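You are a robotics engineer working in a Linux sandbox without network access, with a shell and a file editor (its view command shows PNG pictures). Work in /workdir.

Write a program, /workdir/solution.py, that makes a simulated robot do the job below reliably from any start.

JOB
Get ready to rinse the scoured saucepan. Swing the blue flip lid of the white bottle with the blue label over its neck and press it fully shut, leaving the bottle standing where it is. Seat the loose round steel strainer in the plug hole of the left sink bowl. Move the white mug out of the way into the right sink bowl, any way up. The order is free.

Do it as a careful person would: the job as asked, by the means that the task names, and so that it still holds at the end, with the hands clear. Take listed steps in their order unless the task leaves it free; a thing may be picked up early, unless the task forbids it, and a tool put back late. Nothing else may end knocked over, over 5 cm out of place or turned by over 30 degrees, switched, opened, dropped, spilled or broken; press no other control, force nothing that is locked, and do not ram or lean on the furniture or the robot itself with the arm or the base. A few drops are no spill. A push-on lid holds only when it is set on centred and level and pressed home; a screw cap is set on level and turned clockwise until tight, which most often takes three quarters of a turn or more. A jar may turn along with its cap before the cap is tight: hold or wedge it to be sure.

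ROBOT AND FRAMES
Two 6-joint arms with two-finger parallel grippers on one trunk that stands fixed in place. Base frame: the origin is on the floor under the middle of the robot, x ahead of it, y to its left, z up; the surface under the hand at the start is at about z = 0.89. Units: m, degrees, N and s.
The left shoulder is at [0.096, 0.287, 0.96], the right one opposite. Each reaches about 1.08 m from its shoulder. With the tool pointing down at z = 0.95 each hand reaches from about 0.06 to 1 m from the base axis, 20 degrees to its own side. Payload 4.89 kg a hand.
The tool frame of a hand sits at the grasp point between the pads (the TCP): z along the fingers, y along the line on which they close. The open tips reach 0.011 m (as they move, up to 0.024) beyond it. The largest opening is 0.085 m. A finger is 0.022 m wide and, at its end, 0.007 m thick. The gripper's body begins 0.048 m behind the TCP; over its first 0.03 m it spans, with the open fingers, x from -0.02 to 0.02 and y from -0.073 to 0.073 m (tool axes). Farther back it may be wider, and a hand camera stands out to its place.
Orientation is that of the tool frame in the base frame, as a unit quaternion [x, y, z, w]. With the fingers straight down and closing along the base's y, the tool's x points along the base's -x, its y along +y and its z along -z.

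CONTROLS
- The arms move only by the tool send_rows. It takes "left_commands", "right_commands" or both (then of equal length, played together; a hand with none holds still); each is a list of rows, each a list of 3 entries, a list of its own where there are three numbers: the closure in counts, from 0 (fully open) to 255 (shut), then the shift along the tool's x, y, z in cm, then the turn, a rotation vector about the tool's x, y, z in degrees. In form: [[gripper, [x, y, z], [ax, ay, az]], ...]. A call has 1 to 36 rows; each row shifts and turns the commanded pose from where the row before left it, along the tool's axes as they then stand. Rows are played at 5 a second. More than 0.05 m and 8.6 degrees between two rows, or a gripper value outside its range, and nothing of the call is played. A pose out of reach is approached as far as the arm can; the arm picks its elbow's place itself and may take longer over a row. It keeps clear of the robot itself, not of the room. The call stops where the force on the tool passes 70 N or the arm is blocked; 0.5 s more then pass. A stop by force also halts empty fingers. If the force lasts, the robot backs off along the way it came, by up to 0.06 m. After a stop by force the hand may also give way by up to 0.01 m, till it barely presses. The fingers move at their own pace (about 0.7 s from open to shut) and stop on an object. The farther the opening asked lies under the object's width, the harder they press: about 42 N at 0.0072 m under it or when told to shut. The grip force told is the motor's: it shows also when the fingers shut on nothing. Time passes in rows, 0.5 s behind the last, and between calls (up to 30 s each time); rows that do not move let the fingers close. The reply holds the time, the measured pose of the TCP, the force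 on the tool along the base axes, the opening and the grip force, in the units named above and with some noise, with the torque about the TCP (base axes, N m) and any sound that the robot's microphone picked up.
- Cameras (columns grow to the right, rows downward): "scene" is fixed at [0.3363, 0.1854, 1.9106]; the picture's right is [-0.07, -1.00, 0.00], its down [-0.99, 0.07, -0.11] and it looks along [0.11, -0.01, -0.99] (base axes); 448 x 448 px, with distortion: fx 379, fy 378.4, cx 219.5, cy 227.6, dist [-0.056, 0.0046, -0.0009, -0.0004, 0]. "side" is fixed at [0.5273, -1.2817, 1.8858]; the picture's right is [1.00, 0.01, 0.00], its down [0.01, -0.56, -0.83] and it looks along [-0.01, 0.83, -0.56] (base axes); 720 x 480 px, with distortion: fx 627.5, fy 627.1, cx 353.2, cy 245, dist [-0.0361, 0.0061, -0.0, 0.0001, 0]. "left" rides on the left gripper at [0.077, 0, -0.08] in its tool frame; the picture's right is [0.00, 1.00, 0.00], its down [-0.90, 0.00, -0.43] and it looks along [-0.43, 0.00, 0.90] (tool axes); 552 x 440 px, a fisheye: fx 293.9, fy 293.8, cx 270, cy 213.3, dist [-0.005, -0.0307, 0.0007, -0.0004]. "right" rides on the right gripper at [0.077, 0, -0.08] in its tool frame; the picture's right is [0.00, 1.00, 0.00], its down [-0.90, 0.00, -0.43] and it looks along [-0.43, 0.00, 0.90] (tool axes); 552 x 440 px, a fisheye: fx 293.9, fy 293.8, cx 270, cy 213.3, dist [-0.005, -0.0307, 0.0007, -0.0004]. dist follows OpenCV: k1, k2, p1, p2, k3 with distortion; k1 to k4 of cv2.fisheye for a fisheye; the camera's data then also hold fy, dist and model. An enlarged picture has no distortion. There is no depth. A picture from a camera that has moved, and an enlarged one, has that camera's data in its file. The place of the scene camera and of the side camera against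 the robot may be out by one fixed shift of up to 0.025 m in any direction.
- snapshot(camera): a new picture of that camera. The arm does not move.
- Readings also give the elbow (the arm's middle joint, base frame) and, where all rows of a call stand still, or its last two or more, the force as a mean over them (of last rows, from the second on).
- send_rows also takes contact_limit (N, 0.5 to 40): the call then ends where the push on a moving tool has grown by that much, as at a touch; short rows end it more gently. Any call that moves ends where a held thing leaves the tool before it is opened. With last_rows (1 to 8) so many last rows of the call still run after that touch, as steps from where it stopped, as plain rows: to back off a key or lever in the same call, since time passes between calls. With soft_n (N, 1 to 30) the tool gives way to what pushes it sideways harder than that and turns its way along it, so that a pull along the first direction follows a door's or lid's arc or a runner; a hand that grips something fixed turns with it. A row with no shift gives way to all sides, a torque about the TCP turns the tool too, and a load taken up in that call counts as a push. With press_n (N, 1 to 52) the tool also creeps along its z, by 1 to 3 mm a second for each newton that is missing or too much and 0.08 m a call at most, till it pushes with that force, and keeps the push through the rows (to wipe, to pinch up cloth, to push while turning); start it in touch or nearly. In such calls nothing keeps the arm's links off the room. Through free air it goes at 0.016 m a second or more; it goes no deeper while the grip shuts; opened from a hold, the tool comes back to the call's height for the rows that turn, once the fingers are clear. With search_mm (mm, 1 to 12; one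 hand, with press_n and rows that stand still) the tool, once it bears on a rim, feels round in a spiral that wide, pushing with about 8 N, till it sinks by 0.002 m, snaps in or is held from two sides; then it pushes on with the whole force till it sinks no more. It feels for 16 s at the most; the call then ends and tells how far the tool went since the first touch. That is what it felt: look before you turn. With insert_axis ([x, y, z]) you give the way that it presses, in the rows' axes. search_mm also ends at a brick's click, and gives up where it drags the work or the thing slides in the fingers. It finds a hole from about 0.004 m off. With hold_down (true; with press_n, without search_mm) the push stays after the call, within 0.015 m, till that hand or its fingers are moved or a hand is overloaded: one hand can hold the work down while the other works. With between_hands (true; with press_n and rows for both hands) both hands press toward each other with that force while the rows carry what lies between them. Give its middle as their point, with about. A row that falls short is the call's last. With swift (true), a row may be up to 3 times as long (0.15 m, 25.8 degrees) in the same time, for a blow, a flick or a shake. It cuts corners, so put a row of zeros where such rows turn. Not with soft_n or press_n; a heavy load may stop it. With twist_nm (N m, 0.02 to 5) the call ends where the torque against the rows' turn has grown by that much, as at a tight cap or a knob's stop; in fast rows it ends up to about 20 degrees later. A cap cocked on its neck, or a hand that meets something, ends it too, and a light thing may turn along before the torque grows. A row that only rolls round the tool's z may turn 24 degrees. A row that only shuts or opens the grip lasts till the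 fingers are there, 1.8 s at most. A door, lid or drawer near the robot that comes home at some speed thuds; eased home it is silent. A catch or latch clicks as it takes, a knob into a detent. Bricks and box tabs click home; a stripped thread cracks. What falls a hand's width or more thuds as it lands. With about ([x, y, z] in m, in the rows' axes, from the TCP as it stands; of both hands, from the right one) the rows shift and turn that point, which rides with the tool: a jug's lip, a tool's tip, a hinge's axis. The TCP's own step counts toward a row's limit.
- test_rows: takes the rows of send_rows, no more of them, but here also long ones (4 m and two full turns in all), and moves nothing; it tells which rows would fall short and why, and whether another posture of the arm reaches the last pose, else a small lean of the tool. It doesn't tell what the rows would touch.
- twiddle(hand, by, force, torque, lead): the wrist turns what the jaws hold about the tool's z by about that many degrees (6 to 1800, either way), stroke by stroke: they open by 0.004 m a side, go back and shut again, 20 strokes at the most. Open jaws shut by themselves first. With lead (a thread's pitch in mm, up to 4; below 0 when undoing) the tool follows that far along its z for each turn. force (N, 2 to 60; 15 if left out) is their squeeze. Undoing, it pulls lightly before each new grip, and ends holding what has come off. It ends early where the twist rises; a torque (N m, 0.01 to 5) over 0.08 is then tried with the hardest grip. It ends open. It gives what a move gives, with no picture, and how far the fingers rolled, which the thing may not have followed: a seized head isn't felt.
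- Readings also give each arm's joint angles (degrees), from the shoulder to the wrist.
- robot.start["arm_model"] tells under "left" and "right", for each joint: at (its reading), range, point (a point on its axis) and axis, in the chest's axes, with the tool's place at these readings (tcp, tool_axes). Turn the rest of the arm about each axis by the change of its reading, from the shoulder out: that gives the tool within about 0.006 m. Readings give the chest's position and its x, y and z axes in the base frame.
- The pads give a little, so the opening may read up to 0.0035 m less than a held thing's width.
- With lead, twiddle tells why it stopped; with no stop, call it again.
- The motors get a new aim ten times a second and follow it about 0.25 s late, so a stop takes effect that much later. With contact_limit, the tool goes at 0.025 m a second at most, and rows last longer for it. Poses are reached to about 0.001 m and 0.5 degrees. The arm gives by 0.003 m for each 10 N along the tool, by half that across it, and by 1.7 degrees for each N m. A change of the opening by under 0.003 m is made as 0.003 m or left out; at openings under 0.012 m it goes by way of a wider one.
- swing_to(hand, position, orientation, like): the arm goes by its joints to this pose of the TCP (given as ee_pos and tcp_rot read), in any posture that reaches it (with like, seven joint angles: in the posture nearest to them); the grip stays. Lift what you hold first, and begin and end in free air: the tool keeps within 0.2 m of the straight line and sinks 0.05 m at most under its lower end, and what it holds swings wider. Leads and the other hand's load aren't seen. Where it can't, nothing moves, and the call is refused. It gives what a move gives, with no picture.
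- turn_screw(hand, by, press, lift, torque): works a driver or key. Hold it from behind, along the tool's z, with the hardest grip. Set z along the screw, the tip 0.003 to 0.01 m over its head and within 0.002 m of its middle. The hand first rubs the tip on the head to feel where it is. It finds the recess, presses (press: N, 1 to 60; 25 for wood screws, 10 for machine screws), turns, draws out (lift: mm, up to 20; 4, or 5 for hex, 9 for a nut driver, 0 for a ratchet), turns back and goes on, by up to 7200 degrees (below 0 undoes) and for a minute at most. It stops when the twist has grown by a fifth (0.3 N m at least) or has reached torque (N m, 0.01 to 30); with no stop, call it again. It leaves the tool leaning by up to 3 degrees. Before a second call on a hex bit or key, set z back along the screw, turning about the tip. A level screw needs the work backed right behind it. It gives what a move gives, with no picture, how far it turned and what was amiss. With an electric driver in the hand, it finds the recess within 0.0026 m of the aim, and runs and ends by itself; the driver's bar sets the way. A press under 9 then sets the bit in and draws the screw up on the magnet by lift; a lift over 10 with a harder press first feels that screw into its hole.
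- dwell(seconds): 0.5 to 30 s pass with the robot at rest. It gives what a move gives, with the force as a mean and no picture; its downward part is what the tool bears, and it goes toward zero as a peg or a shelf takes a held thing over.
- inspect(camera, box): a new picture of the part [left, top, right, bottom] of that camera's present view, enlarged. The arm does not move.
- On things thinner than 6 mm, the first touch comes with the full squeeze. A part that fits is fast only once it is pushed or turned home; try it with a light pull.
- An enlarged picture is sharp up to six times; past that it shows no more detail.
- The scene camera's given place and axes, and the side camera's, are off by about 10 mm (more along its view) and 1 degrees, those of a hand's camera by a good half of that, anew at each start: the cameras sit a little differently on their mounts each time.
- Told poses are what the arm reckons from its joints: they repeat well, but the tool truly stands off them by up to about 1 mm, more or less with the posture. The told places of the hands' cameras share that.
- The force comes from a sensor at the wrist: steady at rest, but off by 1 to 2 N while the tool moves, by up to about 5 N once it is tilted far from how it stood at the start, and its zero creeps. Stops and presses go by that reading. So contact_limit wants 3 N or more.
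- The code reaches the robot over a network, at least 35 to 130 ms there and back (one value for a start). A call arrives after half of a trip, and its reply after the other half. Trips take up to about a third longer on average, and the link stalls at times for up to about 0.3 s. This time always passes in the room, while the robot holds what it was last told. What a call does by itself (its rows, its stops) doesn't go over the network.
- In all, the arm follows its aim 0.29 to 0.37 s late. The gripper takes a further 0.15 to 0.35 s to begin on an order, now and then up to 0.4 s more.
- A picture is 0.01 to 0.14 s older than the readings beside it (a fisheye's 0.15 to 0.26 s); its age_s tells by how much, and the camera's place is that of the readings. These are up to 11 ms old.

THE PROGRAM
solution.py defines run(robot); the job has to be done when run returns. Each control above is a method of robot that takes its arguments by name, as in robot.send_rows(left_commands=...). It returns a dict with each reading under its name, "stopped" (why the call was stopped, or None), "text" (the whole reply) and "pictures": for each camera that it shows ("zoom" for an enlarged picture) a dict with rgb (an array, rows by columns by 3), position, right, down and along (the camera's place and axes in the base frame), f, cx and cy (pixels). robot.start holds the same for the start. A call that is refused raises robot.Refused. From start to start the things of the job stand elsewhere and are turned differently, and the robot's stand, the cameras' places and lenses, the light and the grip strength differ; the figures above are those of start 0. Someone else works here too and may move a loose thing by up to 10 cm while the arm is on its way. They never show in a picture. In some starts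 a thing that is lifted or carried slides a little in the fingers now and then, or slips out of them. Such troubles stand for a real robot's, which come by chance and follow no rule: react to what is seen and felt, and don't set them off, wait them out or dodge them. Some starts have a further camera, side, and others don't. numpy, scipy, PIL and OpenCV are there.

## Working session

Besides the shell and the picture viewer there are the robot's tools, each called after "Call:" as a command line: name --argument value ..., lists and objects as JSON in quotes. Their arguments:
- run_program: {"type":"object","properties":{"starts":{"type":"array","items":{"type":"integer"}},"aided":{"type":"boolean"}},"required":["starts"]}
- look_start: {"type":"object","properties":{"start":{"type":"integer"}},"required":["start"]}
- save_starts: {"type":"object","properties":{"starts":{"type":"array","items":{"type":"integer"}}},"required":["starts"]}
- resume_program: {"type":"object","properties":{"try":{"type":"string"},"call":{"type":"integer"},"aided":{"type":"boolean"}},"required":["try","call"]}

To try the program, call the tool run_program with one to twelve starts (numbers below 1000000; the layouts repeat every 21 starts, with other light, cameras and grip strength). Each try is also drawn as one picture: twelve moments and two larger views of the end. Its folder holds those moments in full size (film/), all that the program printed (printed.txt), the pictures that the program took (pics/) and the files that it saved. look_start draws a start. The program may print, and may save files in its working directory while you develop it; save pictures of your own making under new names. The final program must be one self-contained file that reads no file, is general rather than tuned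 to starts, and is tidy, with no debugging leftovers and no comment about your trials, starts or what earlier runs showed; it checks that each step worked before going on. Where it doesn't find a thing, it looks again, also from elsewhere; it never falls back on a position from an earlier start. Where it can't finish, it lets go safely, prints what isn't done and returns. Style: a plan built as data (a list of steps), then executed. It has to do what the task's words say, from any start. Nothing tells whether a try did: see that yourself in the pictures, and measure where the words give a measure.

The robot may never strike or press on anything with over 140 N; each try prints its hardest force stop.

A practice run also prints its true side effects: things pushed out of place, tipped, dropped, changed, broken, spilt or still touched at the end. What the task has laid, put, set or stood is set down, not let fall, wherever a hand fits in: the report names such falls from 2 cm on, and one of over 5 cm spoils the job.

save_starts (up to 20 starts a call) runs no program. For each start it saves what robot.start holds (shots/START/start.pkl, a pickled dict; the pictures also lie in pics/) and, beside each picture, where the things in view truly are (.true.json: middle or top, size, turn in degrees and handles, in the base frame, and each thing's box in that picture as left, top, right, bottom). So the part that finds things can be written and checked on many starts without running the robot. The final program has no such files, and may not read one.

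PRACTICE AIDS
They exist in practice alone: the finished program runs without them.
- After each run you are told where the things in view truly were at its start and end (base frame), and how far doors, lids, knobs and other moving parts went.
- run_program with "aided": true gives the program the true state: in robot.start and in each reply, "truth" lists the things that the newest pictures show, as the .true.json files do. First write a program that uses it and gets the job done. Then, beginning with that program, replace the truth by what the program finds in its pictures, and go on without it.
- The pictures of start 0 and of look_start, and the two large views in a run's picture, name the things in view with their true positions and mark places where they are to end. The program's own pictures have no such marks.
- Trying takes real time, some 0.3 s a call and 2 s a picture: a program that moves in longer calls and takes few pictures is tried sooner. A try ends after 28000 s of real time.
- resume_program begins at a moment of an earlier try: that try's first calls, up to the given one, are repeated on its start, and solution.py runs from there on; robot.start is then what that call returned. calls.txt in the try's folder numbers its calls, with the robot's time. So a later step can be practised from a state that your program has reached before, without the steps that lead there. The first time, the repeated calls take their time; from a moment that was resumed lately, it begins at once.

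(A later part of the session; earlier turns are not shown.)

```bash
cd /workdir; cat dev/src/00_head.py dev/src/10_vision.py dev/src/20_shapes.py
```

```text
"""Get the sink ready: shut the bottle's flip lid, move the mug to the right bowl, seat the strainer in the left one.

The left hand does all the work. It finds things by matching their outlines to the edges in several pictures of its
camera, which it first calibrates on a plug hole, and picks grasps and paths by their clearance from what it has found.

Lengths are in metres and angles in degrees. A tool pose is [x, y, z, yaw, lean_x, lean_y]: fingers down, turned by
yaw, with the wrist leaning toward (lean_x, lean_y). A round thing's pose is its centre followed by its axis.
"""
from collections import namedtuple
from functools import cached_property

import cv2
import numpy as np
from scipy.optimize import least_squares
from scipy.spatial.transform import Rotation

UP = np.array([0.0, 0.0, 1.0])
RISE = np.array([0.0, 0.0, 1.0, 0.0, 0.0, 0.0])
FINGERS_DOWN = np.diag([-1.0, 1.0, -1.0])
WIDEST = 0.085
YAW_RANGE = (-150, 125)
WRIST_LEVER = 265  # degrees of lean for each metre that the fingers step aside under a wrist that stays put
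TRAVEL_Z = 1.12
SPARE_ARM_REST = np.array([0.33, -0.50, 1.15, 0, 0, 0])
OVERVIEW = np.array([0.45, 0.15, 1.15, 0, 0, 0])
ATTEMPTS = 5

# The sink unit, in its own frame: from the left plug hole, x to the back and y to the left; z is the base's.
FLOOR_Z, RIM_Z, COUNTER_Z = 0.773, 0.895, 0.900
HOLE_RADIUS, HOLE_SPACING, HOLE_DEPTH = 0.0412, 0.496, 0.024
BOWL_HALF, BOWL_CORNER, BOWL_FILLET = np.array([0.1565, 0.171]), 0.09, 0.02
SIDE_WALL_Y = 0.215
TAP = [((0.149, -0.254, 0.89), (0.149, -0.254, 1.0), 0.026), ((0.149, -0.254, 0.92), (0.020, -0.062, 1.054), 0.012),
       ((0.018, -0.058, 1.008), (0.018, -0.058, 1.056), 0.014), ((0.149, -0.254, 0.99), (0.081, -0.325, 1.01), 0.011)]

# Where to look for things: the middle and half size, the height of the ground, and camera stations (x, y, yaw).
Area = namedtuple("Area", "middle half ground stations")
LEFT_BOWL = Area((0.0075, -0.064), (0.125, 0.14), FLOOR_Z, ((-0.084, -0.15, 20), (-0.114, 0.03, -45), (0.02, 0.03, -120)))
RIGHT_BOWL = Area((0.0075, -0.436), (0.125, 0.14), FLOOR_Z, ((-0.11, -0.34, -40), (-0.12, -0.48, 10), (0.03, -0.54, 100)))
COUNTER = Area((-0.22, -0.08), (0.075, 0.26), COUNTER_Z, ((-0.22, 0.01, -80), (-0.17, -0.2, 100)))
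DIVIDER = Area((-0.03, -0.25), (0.12, 0.045), RIM_Z, ((-0.09, -0.15, -70), (-0.06, -0.35, 80)))
SEAT_STATIONS = ((-0.11, -0.04, 0.94, 20), (-0.11, 0.05, 0.94, -40), (0.02, 0.03, TRAVEL_Z, -120))

# Sizes of the things.
CAP_RADIUS, CAP_HEIGHT, CAP_TOP_Z = 0.0198, 0.013, FLOOR_Z + 0.205
LID_THICKNESS, LID_REACH, HINGE_RISE = 0.009, 0.0424, 0.002
MUG_RADIUS, MUG_HEIGHT, MUG_BOW_RADIUS = 0.0338, 0.081, 0.0053
MUG_BOW = ((0.036, 0.0275), (0.0505, 0.0098), (0.0612, -0.01), (0.0618, -0.018), (0.058, -0.0268), (0.036, -0.0272))
STRAINER_RADIUS, STRAINER_HEIGHT = 0.038, 0.0205
PAN_TOP_Z, GLASS_TOP_Z = FLOOR_Z + 0.089, FLOOR_Z + 0.112

# How they are held.
MUG_OPENING = 2 * MUG_RADIUS + 0.011
KNOB_IN_TOOL, KNOB_OPENING, KNOB_RELEASE = np.array([0.0, 0.0, 0.0145]), 0.021, 0.0185


class Setback(Exception):
    """Something did not go as expected; the step starts over with a new look."""


# ---------------------------------------------------------------- geometry

def unit(vectors):
    return vectors / (np.linalg.norm(vectors, axis=-1, keepdims=True) + 1e-12)


def heading(degrees):
    """Level unit vectors at these azimuths."""
    angle = np.radians(degrees)
    return np.stack([np.cos(angle), np.sin(angle), np.zeros_like(angle)], -1)


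def azimuth(vectors):
    return np.degrees(np.arctan2(vectors[..., 1], vectors[..., 0]))


def tilt(vectors):
    return np.degrees(np.arccos(np.clip(unit(vectors)[..., 2], -1, 1)))


def around(middle, half, step):
    return middle + step * np.arange(-round(half / step), round(half / step) + 1)


def lattice(*values):
    """Every combination of the values, one to a row."""
    return np.stack(np.meshgrid(*values, indexing="ij"), -1).reshape(-1, len(values)).astype(float)


def spokes(axes, count):
    """Unit vectors all round each axis."""
    first = unit(np.cross(axes, [0.36, 0.48, 0.8]))[..., None, :]
    circle = heading(np.arange(count) * 360 / count)
    return first * circle[:, :1] + np.cross(axes[..., None, :], first) * circle[:, 1:2]


def tipping(axes):
    """The shortest turns that take the vertical to these axes."""
    return Rotation.from_rotvec(unit(np.cross(UP, axes)) * tilt(axes)[..., None], degrees=True).as_matrix()


def turning(yaw):
    return Rotation.from_rotvec(np.asarray(yaw)[..., None] * UP, degrees=True).as_matrix()


def tool_axes(poses):
    leaning = Rotation.from_rotvec(poses[..., 4:6] @ [[0, 1, 0], [-1, 0, 0]], degrees=True).as_matrix()
    return leaning @ turning(poses[..., 3]) @ FINGERS_DOWN


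def tool_pose(point, axes, in_tool=(0, 0, 0)):
    """The poses with these axes that bring a point of the tool to a point in space."""
    wrist = -axes[..., 2]
    yaw = azimuth(np.einsum("...ji,...j", tipping(wrist), -axes[..., 0]))
    return np.concatenate([point - axes @ in_tool, yaw[..., None], unit(wrist[..., :2]) * tilt(wrist)[..., None]], -1)


def pinches(points, across, in_tool, steepest):
    """Tool poses from above, at several pitches, that close along each of the directions at each of the points."""
    across = np.vstack([across, -across])
    down = unit(across * across[:, 2:] - UP)
    pitched = [Rotation.from_rotvec(across * pitch, degrees=True).apply(down) for pitch in around(0, steepest, 8)]
    axes = np.concatenate([np.stack([np.cross(across, fingers), across, fingers], -1) for fingers in pitched])
    return np.vstack([tool_pose(point, axes[tilt(-axes[..., 2]) < steepest], in_tool) for point in points])


def shifted(poses, shift):
    return np.asarray(poses) + shift @ np.eye(3, 6)


def lean(poses):
    return np.linalg.norm(poses[..., 4:6], axis=-1)


def at_height(pose, z):
    return pose + (z - pose[..., 2:3]) * RISE


def sampled(waypoints, step, turn):
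    """Poses along the waypoints, at most a step and a turn apart."""
    poses = [waypoints[0]]
    for start, end in zip(waypoints, waypoints[1:]):
        change = end - start
        count = max(np.linalg.norm(change[:3]) / step, (abs(change[3]) + np.linalg.norm(change[4:])) / turn)
        poses += list(np.linspace(start, end, int(count) + 2)[1:])
    return np.array(poses)


# ---------------------------------------------------------------- matching outlines to pictures

def brightness(rgb):
    return rgb.mean(-1)


def blueness(rgb):
    return rgb[..., 2] - rgb[..., 0]


class View:
    """A picture of the hand camera that tells how well an outline in space lies on its edges."""

    DIRECTIONS = 12
    HIDDEN = 0.3

    def __init__(self, picture, tool, correction, channel=brightness):
        self.picture, self.tool = picture, tool
        self.shade = cv2.GaussianBlur(channel(picture["rgb"].astype(np.float32)), (0, 0), 1.2)
        self.correct(correction)

    def correct(self, correction):
        """Shift and turn the camera on its mount, then tip the whole tool in the plane of the arm and across it."""
        told = np.array([self.picture[key] for key in ("right", "down", "along")]).T
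        sag = Rotation.from_rotvec(turning(arm_bearing(self.tool)) @ [*correction[6:8], 0]).as_matrix()
        self.position = self.tool[:3] + sag @ (self.picture["position"] + told @ correction[:3] - self.tool[:3])
        self.axes = sag @ told @ Rotation.from_rotvec(correction[3:6]).as_matrix()

    def pixels(self, points):
        return project(self.picture, (points - self.position) @ self.axes)

    def read(self, image, pixels, *layer):
        """The image's values at the pixels, NaN outside of it."""
        height, width = image.shape[-2:]
        u, v = np.rint(np.moveaxis(pixels, -1, 0)).astype(int)
        inside = (u >= 0) & (u < width) & (v >= 0) & (v < height)
        return np.where(inside, image[(*layer, v * inside, u * inside)], np.nan)

    def shades(self, points):
        return self.read(self.shade, self.pixels(points))

    @cached_property
    def edge_distance(self):
        """For each direction, the distance in pixels to the nearest sharp edge that runs that way."""
        dx, dy = (cv2.Sobel(self.shade, cv2.CV_32F, *order, scale=8) for order in ((1, 0), (0, 1)))
        slope = np.hypot(dx, dy)
        floor = max(35.0, 220 * float(np.percentile(np.abs(cv2.Laplacian(self.shade, cv2.CV_32F)), 45)))
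        edges = cv2.Canny(dx.astype(np.int16), dy.astype(np.int16), floor, 2 * floor, L2gradient=True) > 0
        edges &= slope > 1.2 * cv2.GaussianBlur(slope, (0, 0), 3)
        direction = np.arctan2(dx, -dy) / np.pi * self.DIRECTIONS
        layers = [edges & ((direction - k + 1) % self.DIRECTIONS < 2) for k in range(self.DIRECTIONS)]
        return np.array([cv2.distanceTransform((~layer).astype(np.uint8), cv2.DIST_L2, 3) for layer in layers])

    def match(self, points, tangents, tolerance):
        """Per point, up to 1 on an edge along its tangent, less for edges across it; without a tangent it is hidden."""
        pixels = self.pixels(points)
        run = self.pixels(points + 0.001 * tangents) - pixels
        direction = np.rint(np.arctan2(run[..., 1], run[..., 0]) / np.pi * self.DIRECTIONS).astype(int)
        reach = np.maximum(2.0, tolerance * self.picture["f"] / np.linalg.norm(points - self.position, axis=-1))
        along, across = (np.fmax(0, 1 - (np.minimum(self.read(self.edge_distance, pixels, k % self.DIRECTIONS), reach) / reach) ** 2)
                         for k in (direction, direction + self.DIRECTIONS // 2))
        return np.where(tangents.any(-1), along - 0.5 * across, self.HIDDEN)


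def project(lens, points):
    """Pixels of points that are given in the camera's axes."""
    if lens.get("model") == "fisheye":
        radius = np.hypot(points[..., 0], points[..., 1]) + 1e-9
        angle = np.minimum(np.arctan2(radius, points[..., 2]), 1.45)
        scale = angle * np.polyval([*lens["dist"][::-1], 1], angle ** 2) / radius
    else:
        scale = 1 / np.maximum(points[..., 2], 1e-3)
    return points[..., :2] * scale[..., None] * [lens["f"], lens.get("fy", lens["f"])] + [lens["cx"], lens["cy"]]


def score(shape, poses, views, tolerance):
    """The share of a shape's outline that lies on edges, for each pose."""
    total = np.zeros(len(poses))
    for first in range(0, len(poses), 2000):
        for view in views:
            points, tangents, weights = shape(poses[first:first + 2000], view.position)
            total[first:first + 2000] += (view.match(points, tangents, tolerance) * weights).sum(1) / weights.sum(1)
    return total / len(views)


def fit(shape, views, guesses, spread, coarse=0.005, fine=0.001, keep=30):
    """Climb from the most promising guesses to the pose whose outline matches best; gives it and its score."""
    random = np.random.default_rng(0)
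    poses, marks = guesses, score(shape, guesses, views, coarse)
    rounds = 14
    for tolerance, width, count in zip(np.geomspace(coarse, fine, rounds), np.geomspace(1, 0.15 * fine / coarse, rounds),
                                       np.geomspace(keep, 1.5, rounds).astype(int)):
        parents = poses[np.argsort(-marks)[:count]]
        steps = random.normal(size=(len(parents), max(30, 200 // len(parents)), poses.shape[1])) * spread * width
        steps[:, 0] = 0
        brood = parents[:, None] + steps
        marks = score(shape, brood.reshape(-1, poses.shape[1]), views, tolerance).reshape(brood.shape[:2])
        poses, marks = brood[np.arange(len(brood)), marks.argmax(1)], marks.max(1)
    return poses[marks.argmax()], marks.max()


def ring(centres, axes, radius, count=32, weight=1.0):
    axes = np.broadcast_to(axes, centres.shape)
    out = spokes(axes, count)
    return centres[:, None] + radius * out, np.cross(axes[:, None], out), np.full(out.shape[:2], weight)


def line(starts, ends, count=8, weight=1.0):
    points = starts[:, None] + np.linspace(0, 1, count)[:, None] * (ends - starts)[:, None]
    return points, np.broadcast_to(unit(ends - starts)[:, None], points.shape), np.ones(points.shape[:2]) * weight


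def joined(*outlines):
    return tuple(np.concatenate(parts, 1) for parts in zip(*outlines))


def drum(centres, axes, radius, length, eye, behind=1.0):
    """What the eye sees of a cylinder's edges; all but the near end weigh `behind`."""
    sight = unit(eye - centres)
    near = axes * np.where((axes * sight).sum(1, keepdims=True) < 0, -length / 2, length / 2)
    far_points, far_tangents, _ = ring(centres - near, axes, radius)
    visible = ((far_points - (centres - near)[:, None]) * (eye - far_points)).sum(-1) > 0
    side = radius * unit(np.cross(axes, sight))
    weight = behind * visible.any(1, keepdims=True) * np.linalg.norm(np.cross(near, sight), axis=1, keepdims=True) / radius
    return joined(ring(centres + near, axes, radius), (far_points, far_tangents, behind * visible),
                  *(line(centres + way * side - 0.85 * near, centres + way * side + 0.85 * near, 8, weight) for way in (1, -1)))


# ---------------------------------------------------------------- outlines of the things

def level(poses, z):
    return np.column_stack([poses[:, :2], np.full(len(poses), z)])


def hole_outline(poses, eye):
    return ring(poses, UP, HOLE_RADIUS, 48)


def pan_outline(poses, eye):
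    return ring(level(poses, PAN_TOP_Z), UP, 0.077, 48)


def pan_handle_outline(poses, eye):
    """Poses are the pan's x and y and the azimuth of its handle."""
    out, side = heading(poses[:, 2]), 0.0102 * heading(poses[:, 2] + 90)
    root, end = level(poses, FLOOR_Z + 0.039) + 0.115 * out, level(poses, FLOOR_Z + 0.019) + 0.215 * out
    return joined(line(root + side, end + side, 12), line(root - side, end - side, 12))


def glass_outline(poses, eye):
    return joined(ring(level(poses, GLASS_TOP_Z - 0.002), UP, 0.0252), ring(level(poses, FLOOR_Z + 0.001), UP, 0.0295))


def lid_axes(poses):
    """The hinge, the way from it along the lid, and the lid's normal.

    Poses are the top of the cap, the azimuth of the hinge from there, and how far the lid is open.
    """
    back, angle = heading(poses[..., 3]), np.radians(np.maximum(poses[..., 4:5], 0))
    hinge = poses[..., :3] + CAP_RADIUS * back + HINGE_RISE * UP
    return hinge, UP * np.sin(angle) - back * np.cos(angle), UP * np.cos(angle) + back * np.sin(angle)


def lid_centre(poses):
    hinge, along, normal = lid_axes(poses)
    return hinge + CAP_RADIUS * along + (LID_THICKNESS / 2 - HINGE_RISE) * normal


def flip_cap_outline(poses, eye):
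    """The silhouette of the cap and its lid together."""
    parts = [(poses[:, :3] - CAP_HEIGHT / 2 * UP, np.tile(UP, (len(poses), 1)), CAP_HEIGHT),
             (lid_centre(poses), lid_axes(poses)[2], LID_THICKNESS)]
    points, tangents, weights = joined(*(drum(centres, axes, CAP_RADIUS, length, eye) for centres, axes, length in parts))
    for centres, axes, length in parts:
        tangents[pierces(eye, points, centres, axes, CAP_RADIUS - 0.0005, length - 0.001)] = 0
    return points, tangents, weights


def pierces(eye, points, centres, axes, radius, length):
    """Whether the lines of sight through the points go through the cylinders."""
    start, ray, axes = (eye - centres)[:, None], points - eye, axes[:, None]
    height, climb = (start * axes).sum(-1), (ray * axes).sum(-1) + 1e-12
    start, ray = start - height[..., None] * axes, ray - climb[..., None] * axes
    ends = np.sort([(way * length / 2 - height) / climb for way in (1, -1)], axis=0)
    nearest = np.clip(-(start * ray).sum(-1) / ((ray * ray).sum(-1) + 1e-12), *ends)
    return np.linalg.norm(start + nearest[..., None] * ray, axis=-1) < radius


def mug_outline(poses, eye):
    return drum(poses[:, :3], unit(poses[:, 3:6]), MUG_RADIUS, MUG_HEIGHT - 0.001, eye, behind=0.5)


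def mug_bow(poses):
    """The corners of the handle. Poses are the mug's centre, its axis toward its base, and the way its handle points."""
    return [poses[..., :3] + along * poses[..., 3:6] + out * poses[..., 6:9] for out, along in MUG_BOW]


def mug_handle_outline(poses, eye):
    bow = mug_bow(poses)
    sides = [MUG_BOW_RADIUS * unit(np.cross(end - start, eye - start)) for start, end in zip(bow, bow[1:])]
    return joined(*(line(start + way * side, end + way * side, 4) for start, end, side in zip(bow, bow[1:], sides) for way in (1, -1)))


def strainer_outline(poses, eye):
    """Both edges of the rim, the knob and the slots; the centre is in the plane of the rim, at the top of the knob."""
    centres, axes = poses[:, :3], unit(poses[:, 3:6])
    out = spokes(axes, 24)
    slots = (centres - 0.013 * axes)[:, None] + 0.02 * out, out, np.ones(out.shape[:2])
    return joined(ring(centres, axes, STRAINER_RADIUS), ring(centres + 0.0004 * axes, axes, 0.0352, 20),
                  ring(centres - 0.0014 * axes, axes, 0.0052, 14), slots)


# A thing to be found: the radius of a ball that holds it, and the scores from which it is plainly or likely there.
Thing = namedtuple("Thing", "name outline channel extent plain likely")
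CAP = Thing("bottle's cap", flip_cap_outline, blueness, 0.07, 0.45, 0.38)
MUG = Thing("mug", mug_outline, brightness, 0.08, 0.55, 0.38)
STRAINER = Thing("strainer", strainer_outline, brightness, 0.058, 0.38, 0.25)
```

```bash
cd /workdir; cat dev/src/30_space.py dev/src/40_arm.py
```

```text
# ---------------------------------------------------------------- free space

Rod = namedtuple("Rod", "start end radius")


def post(place, top, radius):
    return Rod(np.array([*place[:2], FLOOR_Z - 0.05]), np.array([*place[:2], top]), radius)


def disc(centre, axis, thickness, radius):
    return Rod(centre - axis * thickness / 2, centre + axis * thickness / 2, radius)


def rod_distance(rod, points):
    offsets = points - (rod.start + rod.end) / 2
    along = offsets @ unit(rod.end - rod.start)
    side = np.sqrt(np.maximum(np.einsum("...i,...i", offsets, offsets) - along ** 2, 0)) - rod.radius
    return corner_distance(side, np.abs(along) - np.linalg.norm(rod.end - rod.start) / 2)


def corner_distance(first, second):
    """The signed distance to a square corner, from the signed distances to its two faces."""
    return np.sqrt(np.maximum(first, 0) ** 2 + np.maximum(second, 0) ** 2) + np.minimum(np.maximum(first, second), 0)


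def surface(rods):
    return np.concatenate([centre + rod.radius * spokes(unit(rod.end - rod.start), 24)
                           for rod in rods for centre in np.linspace(rod.start, rod.end, 3)])


def pan_solid(pan):
    out = heading(pan[2])
    handle = Rod([*pan[:2], FLOOR_Z + 0.047] + 0.075 * out, [*pan[:2], FLOOR_Z + 0.014] + 0.232 * out, 0.0125)
    return [post(pan, PAN_TOP_Z, 0.080), post(pan, FLOOR_Z + 0.006, 0.0855), handle]


def bottle_solid(cap):
    across = 0.018 * heading(cap[3] + 90)
    return [post(cap[:3] + across, cap[2] - 0.03, 0.023), post(cap[:3] - across, cap[2] - 0.03, 0.023),
            post(cap, cap[2], 0.023), disc(lid_centre(cap), lid_axes(cap)[2], LID_THICKNESS, 0.023)]


def mug_solid(mug):
    return [disc(mug[:3], unit(mug[3:6]), MUG_HEIGHT, MUG_RADIUS)]


def mug_handle_solid(mug):
    bow = mug_bow(mug)
    return [Rod(start, end, MUG_BOW_RADIUS + 0.001) for start, end in zip(bow, bow[1:])]


def strainer_solid(strainer):
    axis = unit(strainer[3:6])
    return [disc(strainer[:3] - 0.001 * axis, axis, 0.002, STRAINER_RADIUS)]


def fingertip_reach(opening):
    return 0.024 - 0.013 * (opening / WIDEST) ** 2


def box_edges(*spans):
    """Points along the edges of a box."""
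    points = lattice(*(np.linspace(low, high, int((high - low) / 0.008) + 2) for low, high in spans))
    on_face = np.isclose(points[..., None], spans).any(-1)
    return points[on_face.sum(1) >= 2]


def hand_points(opening):
    """Points on the gripper, its camera and the wrist, in the tool frame."""
    half, tip = opening / 2, fingertip_reach(opening)
    link = np.linspace((half + 0.026, tip - 0.051), (0.058 + 0.1 * half, -0.065 - 0.54 * half), 5)
    finger = np.concatenate([
        box_edges((-0.011, 0.011), (half, half + 0.0075), (tip - 0.0375, tip)),
        box_edges((-0.008, 0.008), (half + 0.008, half + 0.015), (tip - 0.04, tip - 0.007)),
        box_edges((-0.0195, 0.0195), (half, half + 0.015), (tip - 0.06, tip - 0.04)),
        *(box_edges((-0.014, 0.014), (y - 0.001, y + 0.0065), (z - 0.003, z + 0.004)) for y, z in link)])
    wrist = [0.039 * spokes(UP, 20) + z * UP for z in np.arange(-0.28, -0.09, 0.02)]
    return np.concatenate([finger, finger * [1, -1, 1], *wrist, box_edges((-0.02, 0.02), (-0.035, 0.035), (-0.1, -0.048)),
                           box_edges((-0.057, -0.033), (-0.03, 0.03), (-0.12, -0.084)),
                           box_edges((0.064, 0.1), (-0.014, 0.014), (-0.114, -0.083))])


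def arm_bearing(wrists):
    """The azimuth of the plane in which the left arm works when its wrist is at these places."""
    reach = wrists[..., :2] - [0.06, 0.42]
    return azimuth(reach) + np.degrees(np.arcsin(np.minimum(0.1333 / np.linalg.norm(reach, axis=-1), 1)))


def outer_wrist(poses):
    """The middle of the left arm's first wrist housing at its outer end, which comes nearest to the side wall."""
    fingers = tool_axes(poses)[..., 2]
    wrist = poses[..., :3] - 0.242 * fingers
    outward = heading(arm_bearing(wrist) + 90)
    return wrist - 0.1 * unit(np.cross(fingers, outward)) + 0.147 * outward


class Sink:
    """Where the sink unit is, and the solids of the things that were found in and around it."""

    def __init__(self, right_hole):
        self.solids, self.left_hole_seen = {}, False
        self.anchor(right_hole, right_hole + HOLE_SPACING * heading(90))

    def anchor(self, right_hole, left_hole):
        self.right_hole, self.left_hole = right_hole, left_hole
        self.turn = azimuth(left_hole - right_hole) - 90
        self.solids["tap"] = [Rod(self.place(start), self.place(end), radius) for start, end, radius in TAP]

    def place(self, local):
        return local @ turning(self.turn).T + self.left_hole * [1, 1, 0]

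    def local(self, points):
        return (points - self.left_hole * [1, 1, 0]) @ turning(self.turn)

    def in_tool(self, names, pose):
        """Points on the named things, in the frame of a tool pose."""
        return (surface([rod for name in names for rod in self.solids[name]]) - pose[:3]) @ tool_axes(pose)

    def forget(self, names):
        for name in names:
            self.solids.pop(name, None)

    def inside(self, bowl, points):
        """How far the points are within a bowl's rim, seen from above."""
        offsets = np.abs(self.local(points)[..., :2] - bowl.middle) - (BOWL_HALF - BOWL_CORNER)
        return BOWL_CORNER - corner_distance(offsets[..., 0], offsets[..., 1])

    def distance(self, points, without=()):
        z = points[..., 2]
        wall = np.maximum(self.inside(LEFT_BOWL, points), self.inside(RIGHT_BOWL, points)) - 0.1 * np.maximum(RIM_Z - z, 0)
        hollow = BOWL_FILLET - corner_distance(BOWL_FILLET - wall, BOWL_FILLET - (z - FLOOR_Z))
        drain = -rod_distance(disc(self.left_hole, UP, 2 * HOLE_DEPTH, HOLE_RADIUS), points)
        nearest = corner_distance(np.maximum(hollow, drain), z - RIM_Z)
        for name, rods in self.solids.items():
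            for rod in [] if name in without else rods:
                nearest = np.minimum(nearest, rod_distance(rod, points))
        return nearest

    def clearance(self, poses, body, without=()):
        """For each tool pose, the least gap round the body's points and the wrist; named things may be left out."""
        flat = poses.reshape(-1, 6)
        gaps = np.concatenate([self.distance(part[:, None, :3] + body @ tool_axes(part).swapaxes(1, 2), without).min(1)
                               for part in np.array_split(flat, len(flat) // 50 + 1)])
        return np.minimum(gaps, SIDE_WALL_Y - 0.045 - self.local(outer_wrist(flat))[:, 1]).reshape(poses.shape[:-1])

    def way_out(self, pose, body, top, without=()):
        """The clearest way up from a low pose, with a sidestep if something overhangs it; gives it and its clearance."""
        options = np.vstack([np.zeros(3), lattice([0.009, 0.018, 0.03, 0.045], np.arange(0, 360, 22.5), [0, WRIST_LEVER])])
        aside = options[:, :1] * heading(options[:, 1])
        sidesteps = np.column_stack([aside, np.zeros(len(aside)), -options[:, 2:] * aside[:, :2]])
        rises = np.r_[0.015, 0.018, 0.023, np.linspace(0.029, max(top - pose[2], 0.04), 10)]
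        shares = np.r_[0, 0.4, 0.8, np.ones(10)]
        ways = pose + rises[:, None] * RISE + shares[:, None] * sidesteps[:, None]
        gaps = np.minimum(self.clearance(ways, body, without), 0.012)
        best = np.argmax(gaps.min(1) + gaps.mean(1) - 0.1 * options[:, 0])
        return list(ways[best, [0, 1, 2, 3, -1]]), gaps[best].min()


# ---------------------------------------------------------------- the arm and its camera

class Arm:
    def __init__(self, robot, side):
        self.robot, self.side, self.reply = robot, side, robot.start
        self.opening = min(self.reading("grip_width"), WIDEST)

    def reading(self, name):
        return self.reply[f"{self.side}_{name}"]

    @property
    def pose(self):
        return tool_pose(np.array(self.reading("ee_pos")), Rotation.from_quat(self.reading("tcp_rot")).as_matrix())

    def row(self, shift=(0, 0, 0), turn=(0, 0, 0)):
        return [round(255 * (1 - self.opening / WIDEST)), [float(v) * 100 for v in shift], [float(v) for v in turn]]

    def rows(self, waypoints, step, turn):
        poses = sampled([self.pose, *waypoints], step, turn)
        axes = tool_axes(poses)
        shifts = np.einsum("nji,nj->ni", axes[:-1], np.diff(poses[:, :3], axis=0))
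        turns = Rotation.from_matrix(axes[:-1].swapaxes(1, 2) @ axes[1:]).as_rotvec(degrees=True)
        return [self.row(*pair) for pair in zip(shifts, turns)]

    def send(self, rows, **options):
        """Play the rows; gives why they were stopped, if they were."""
        for first in range(0, len(rows), 36):
            self.reply = self.robot.send_rows(**{f"{self.side}_commands": rows[first:first + 36]}, **options)
            if self.reply["stopped"]:
                break
        return self.reply["stopped"]

    def reaches(self, *waypoints):
        reply = self.robot.test_rows(**{f"{self.side}_commands": self.rows(waypoints, 0.15, 45)})
        return "fall short" not in reply["text"]

    def go(self, *waypoints, step=0.03):
        stopped = self.send(self.rows(waypoints, step, 7))
        if stopped or np.linalg.norm(self.pose[:3] - waypoints[-1][:3]) > 0.008:
            raise Setback(stopped or "the arm fell short of its aim")

    def feel(self, *waypoints, step=0.002, force=3.5):
        """Move slowly along the waypoints; true if something is in the way, felt twice at the same place."""
        remaining, touched = list(waypoints), None
        for _ in range(6):
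            corners = [self.pose, *remaining]
            stopped = self.send(self.rows(remaining, step, 2), contact_limit=force)
            if not stopped:
                return False
            if "as much as was asked" not in stopped:
                raise Setback(stopped)
            if touched is not None and np.linalg.norm(self.pose[:3] - touched) < 0.002:
                break
            touched = self.pose[:3]
            legs = [np.linalg.norm(np.linspace(a, b)[:, :3] - touched, axis=1).min() for a, b in zip(corners, remaining)]
            remaining = remaining[int(np.argmin(legs)):]
        return True

    def press(self, force, *waypoints):
        """Push along the fingers, on the spot or while moving along waypoints; true if something clicked."""
        stopped = self.send(self.rows(waypoints, 0.003, 2) if waypoints else [self.row()] * 5, press_n=force)
        if stopped:
            raise Setback(stopped)
        return "click" in str(self.reply.get("heard"))

    def back_off(self, distance):
        self.send([self.row((0, 0, -distance / 4))] * 4)

    def jaws(self, opening):
        if abs(opening - self.opening) > 0.001:
            self.opening = opening
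            self.send([self.row()] * 3)
        return self.reading("grip_width")


class Camera:
    def __init__(self, arm):
        self.arm, self.correction, self.whole = arm, np.zeros(8), None

    def station(self, place, yaw):
        """The upright tool pose that has the camera over a place, whose z is the tool's height."""
        yaw = np.clip((yaw + 180) % 360 - 180, *YAW_RANGE)
        return np.r_[place + 0.077 * heading(yaw), yaw, 0, 0]

    def view(self, target=None, radius=None, channel=brightness):
        """A picture from where the hand is: the whole view, or enlarged to a ball round a target."""
        robot, side = self.arm.robot, self.arm.side
        self.arm.reply = robot.dwell(seconds=0.5)
        tool = self.arm.pose
        if target is None:
            self.whole = View(robot.snapshot(camera=side)["pictures"][side], tool, self.correction, channel)
            return self.whole
        whole = self.whole
        whole.correct(self.correction)
        alike = whole.tool[:3] + tool_axes(whole.tool) @ tool_axes(tool).T @ (target - tool[:3])
        size = np.array(whole.shade.shape[::-1])
        half = min(whole.picture["f"] * np.arctan(radius / np.linalg.norm(alike - whole.position)), size.min() / 2 - 1)
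        middle = np.clip(whole.pixels(alike), half, size - half - 1)
        box = [int(v) for v in (*(middle - half), *(middle + half))]
        return View(robot.inspect(camera=side, box=box)["pictures"]["zoom"], tool, self.correction, channel)

    def calibrate(self, sightings, hole):
        """Find the correction under which all sightings of a hole, in the camera's axes, agree; gives the hole's place."""
        def misfit(values):
            errors = [values[:8] / np.repeat([0.008, 0.012, 0.004], [3, 3, 2])]
            for view, seen in sightings:
                view.correct(values[:8])
                error = (np.r_[values[8:], FLOOR_Z] - view.position) @ view.axes - seen
                distance = np.linalg.norm(seen)
                error -= (1 - 2 * HOLE_RADIUS / distance) * (error @ seen) * seen / distance ** 2
                errors.append(error / (0.00015 + 0.0004 * distance))
            return np.concatenate(errors)

        result = least_squares(misfit, np.r_[self.correction, hole[:2]], x_scale=0.001)
        if np.abs(result.fun[8:]).max() > 8:
            raise Setback("the views of the plug hole disagree")
        self.correction = result.x[:8]
        return np.r_[result.x[8:], FLOOR_Z]
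```

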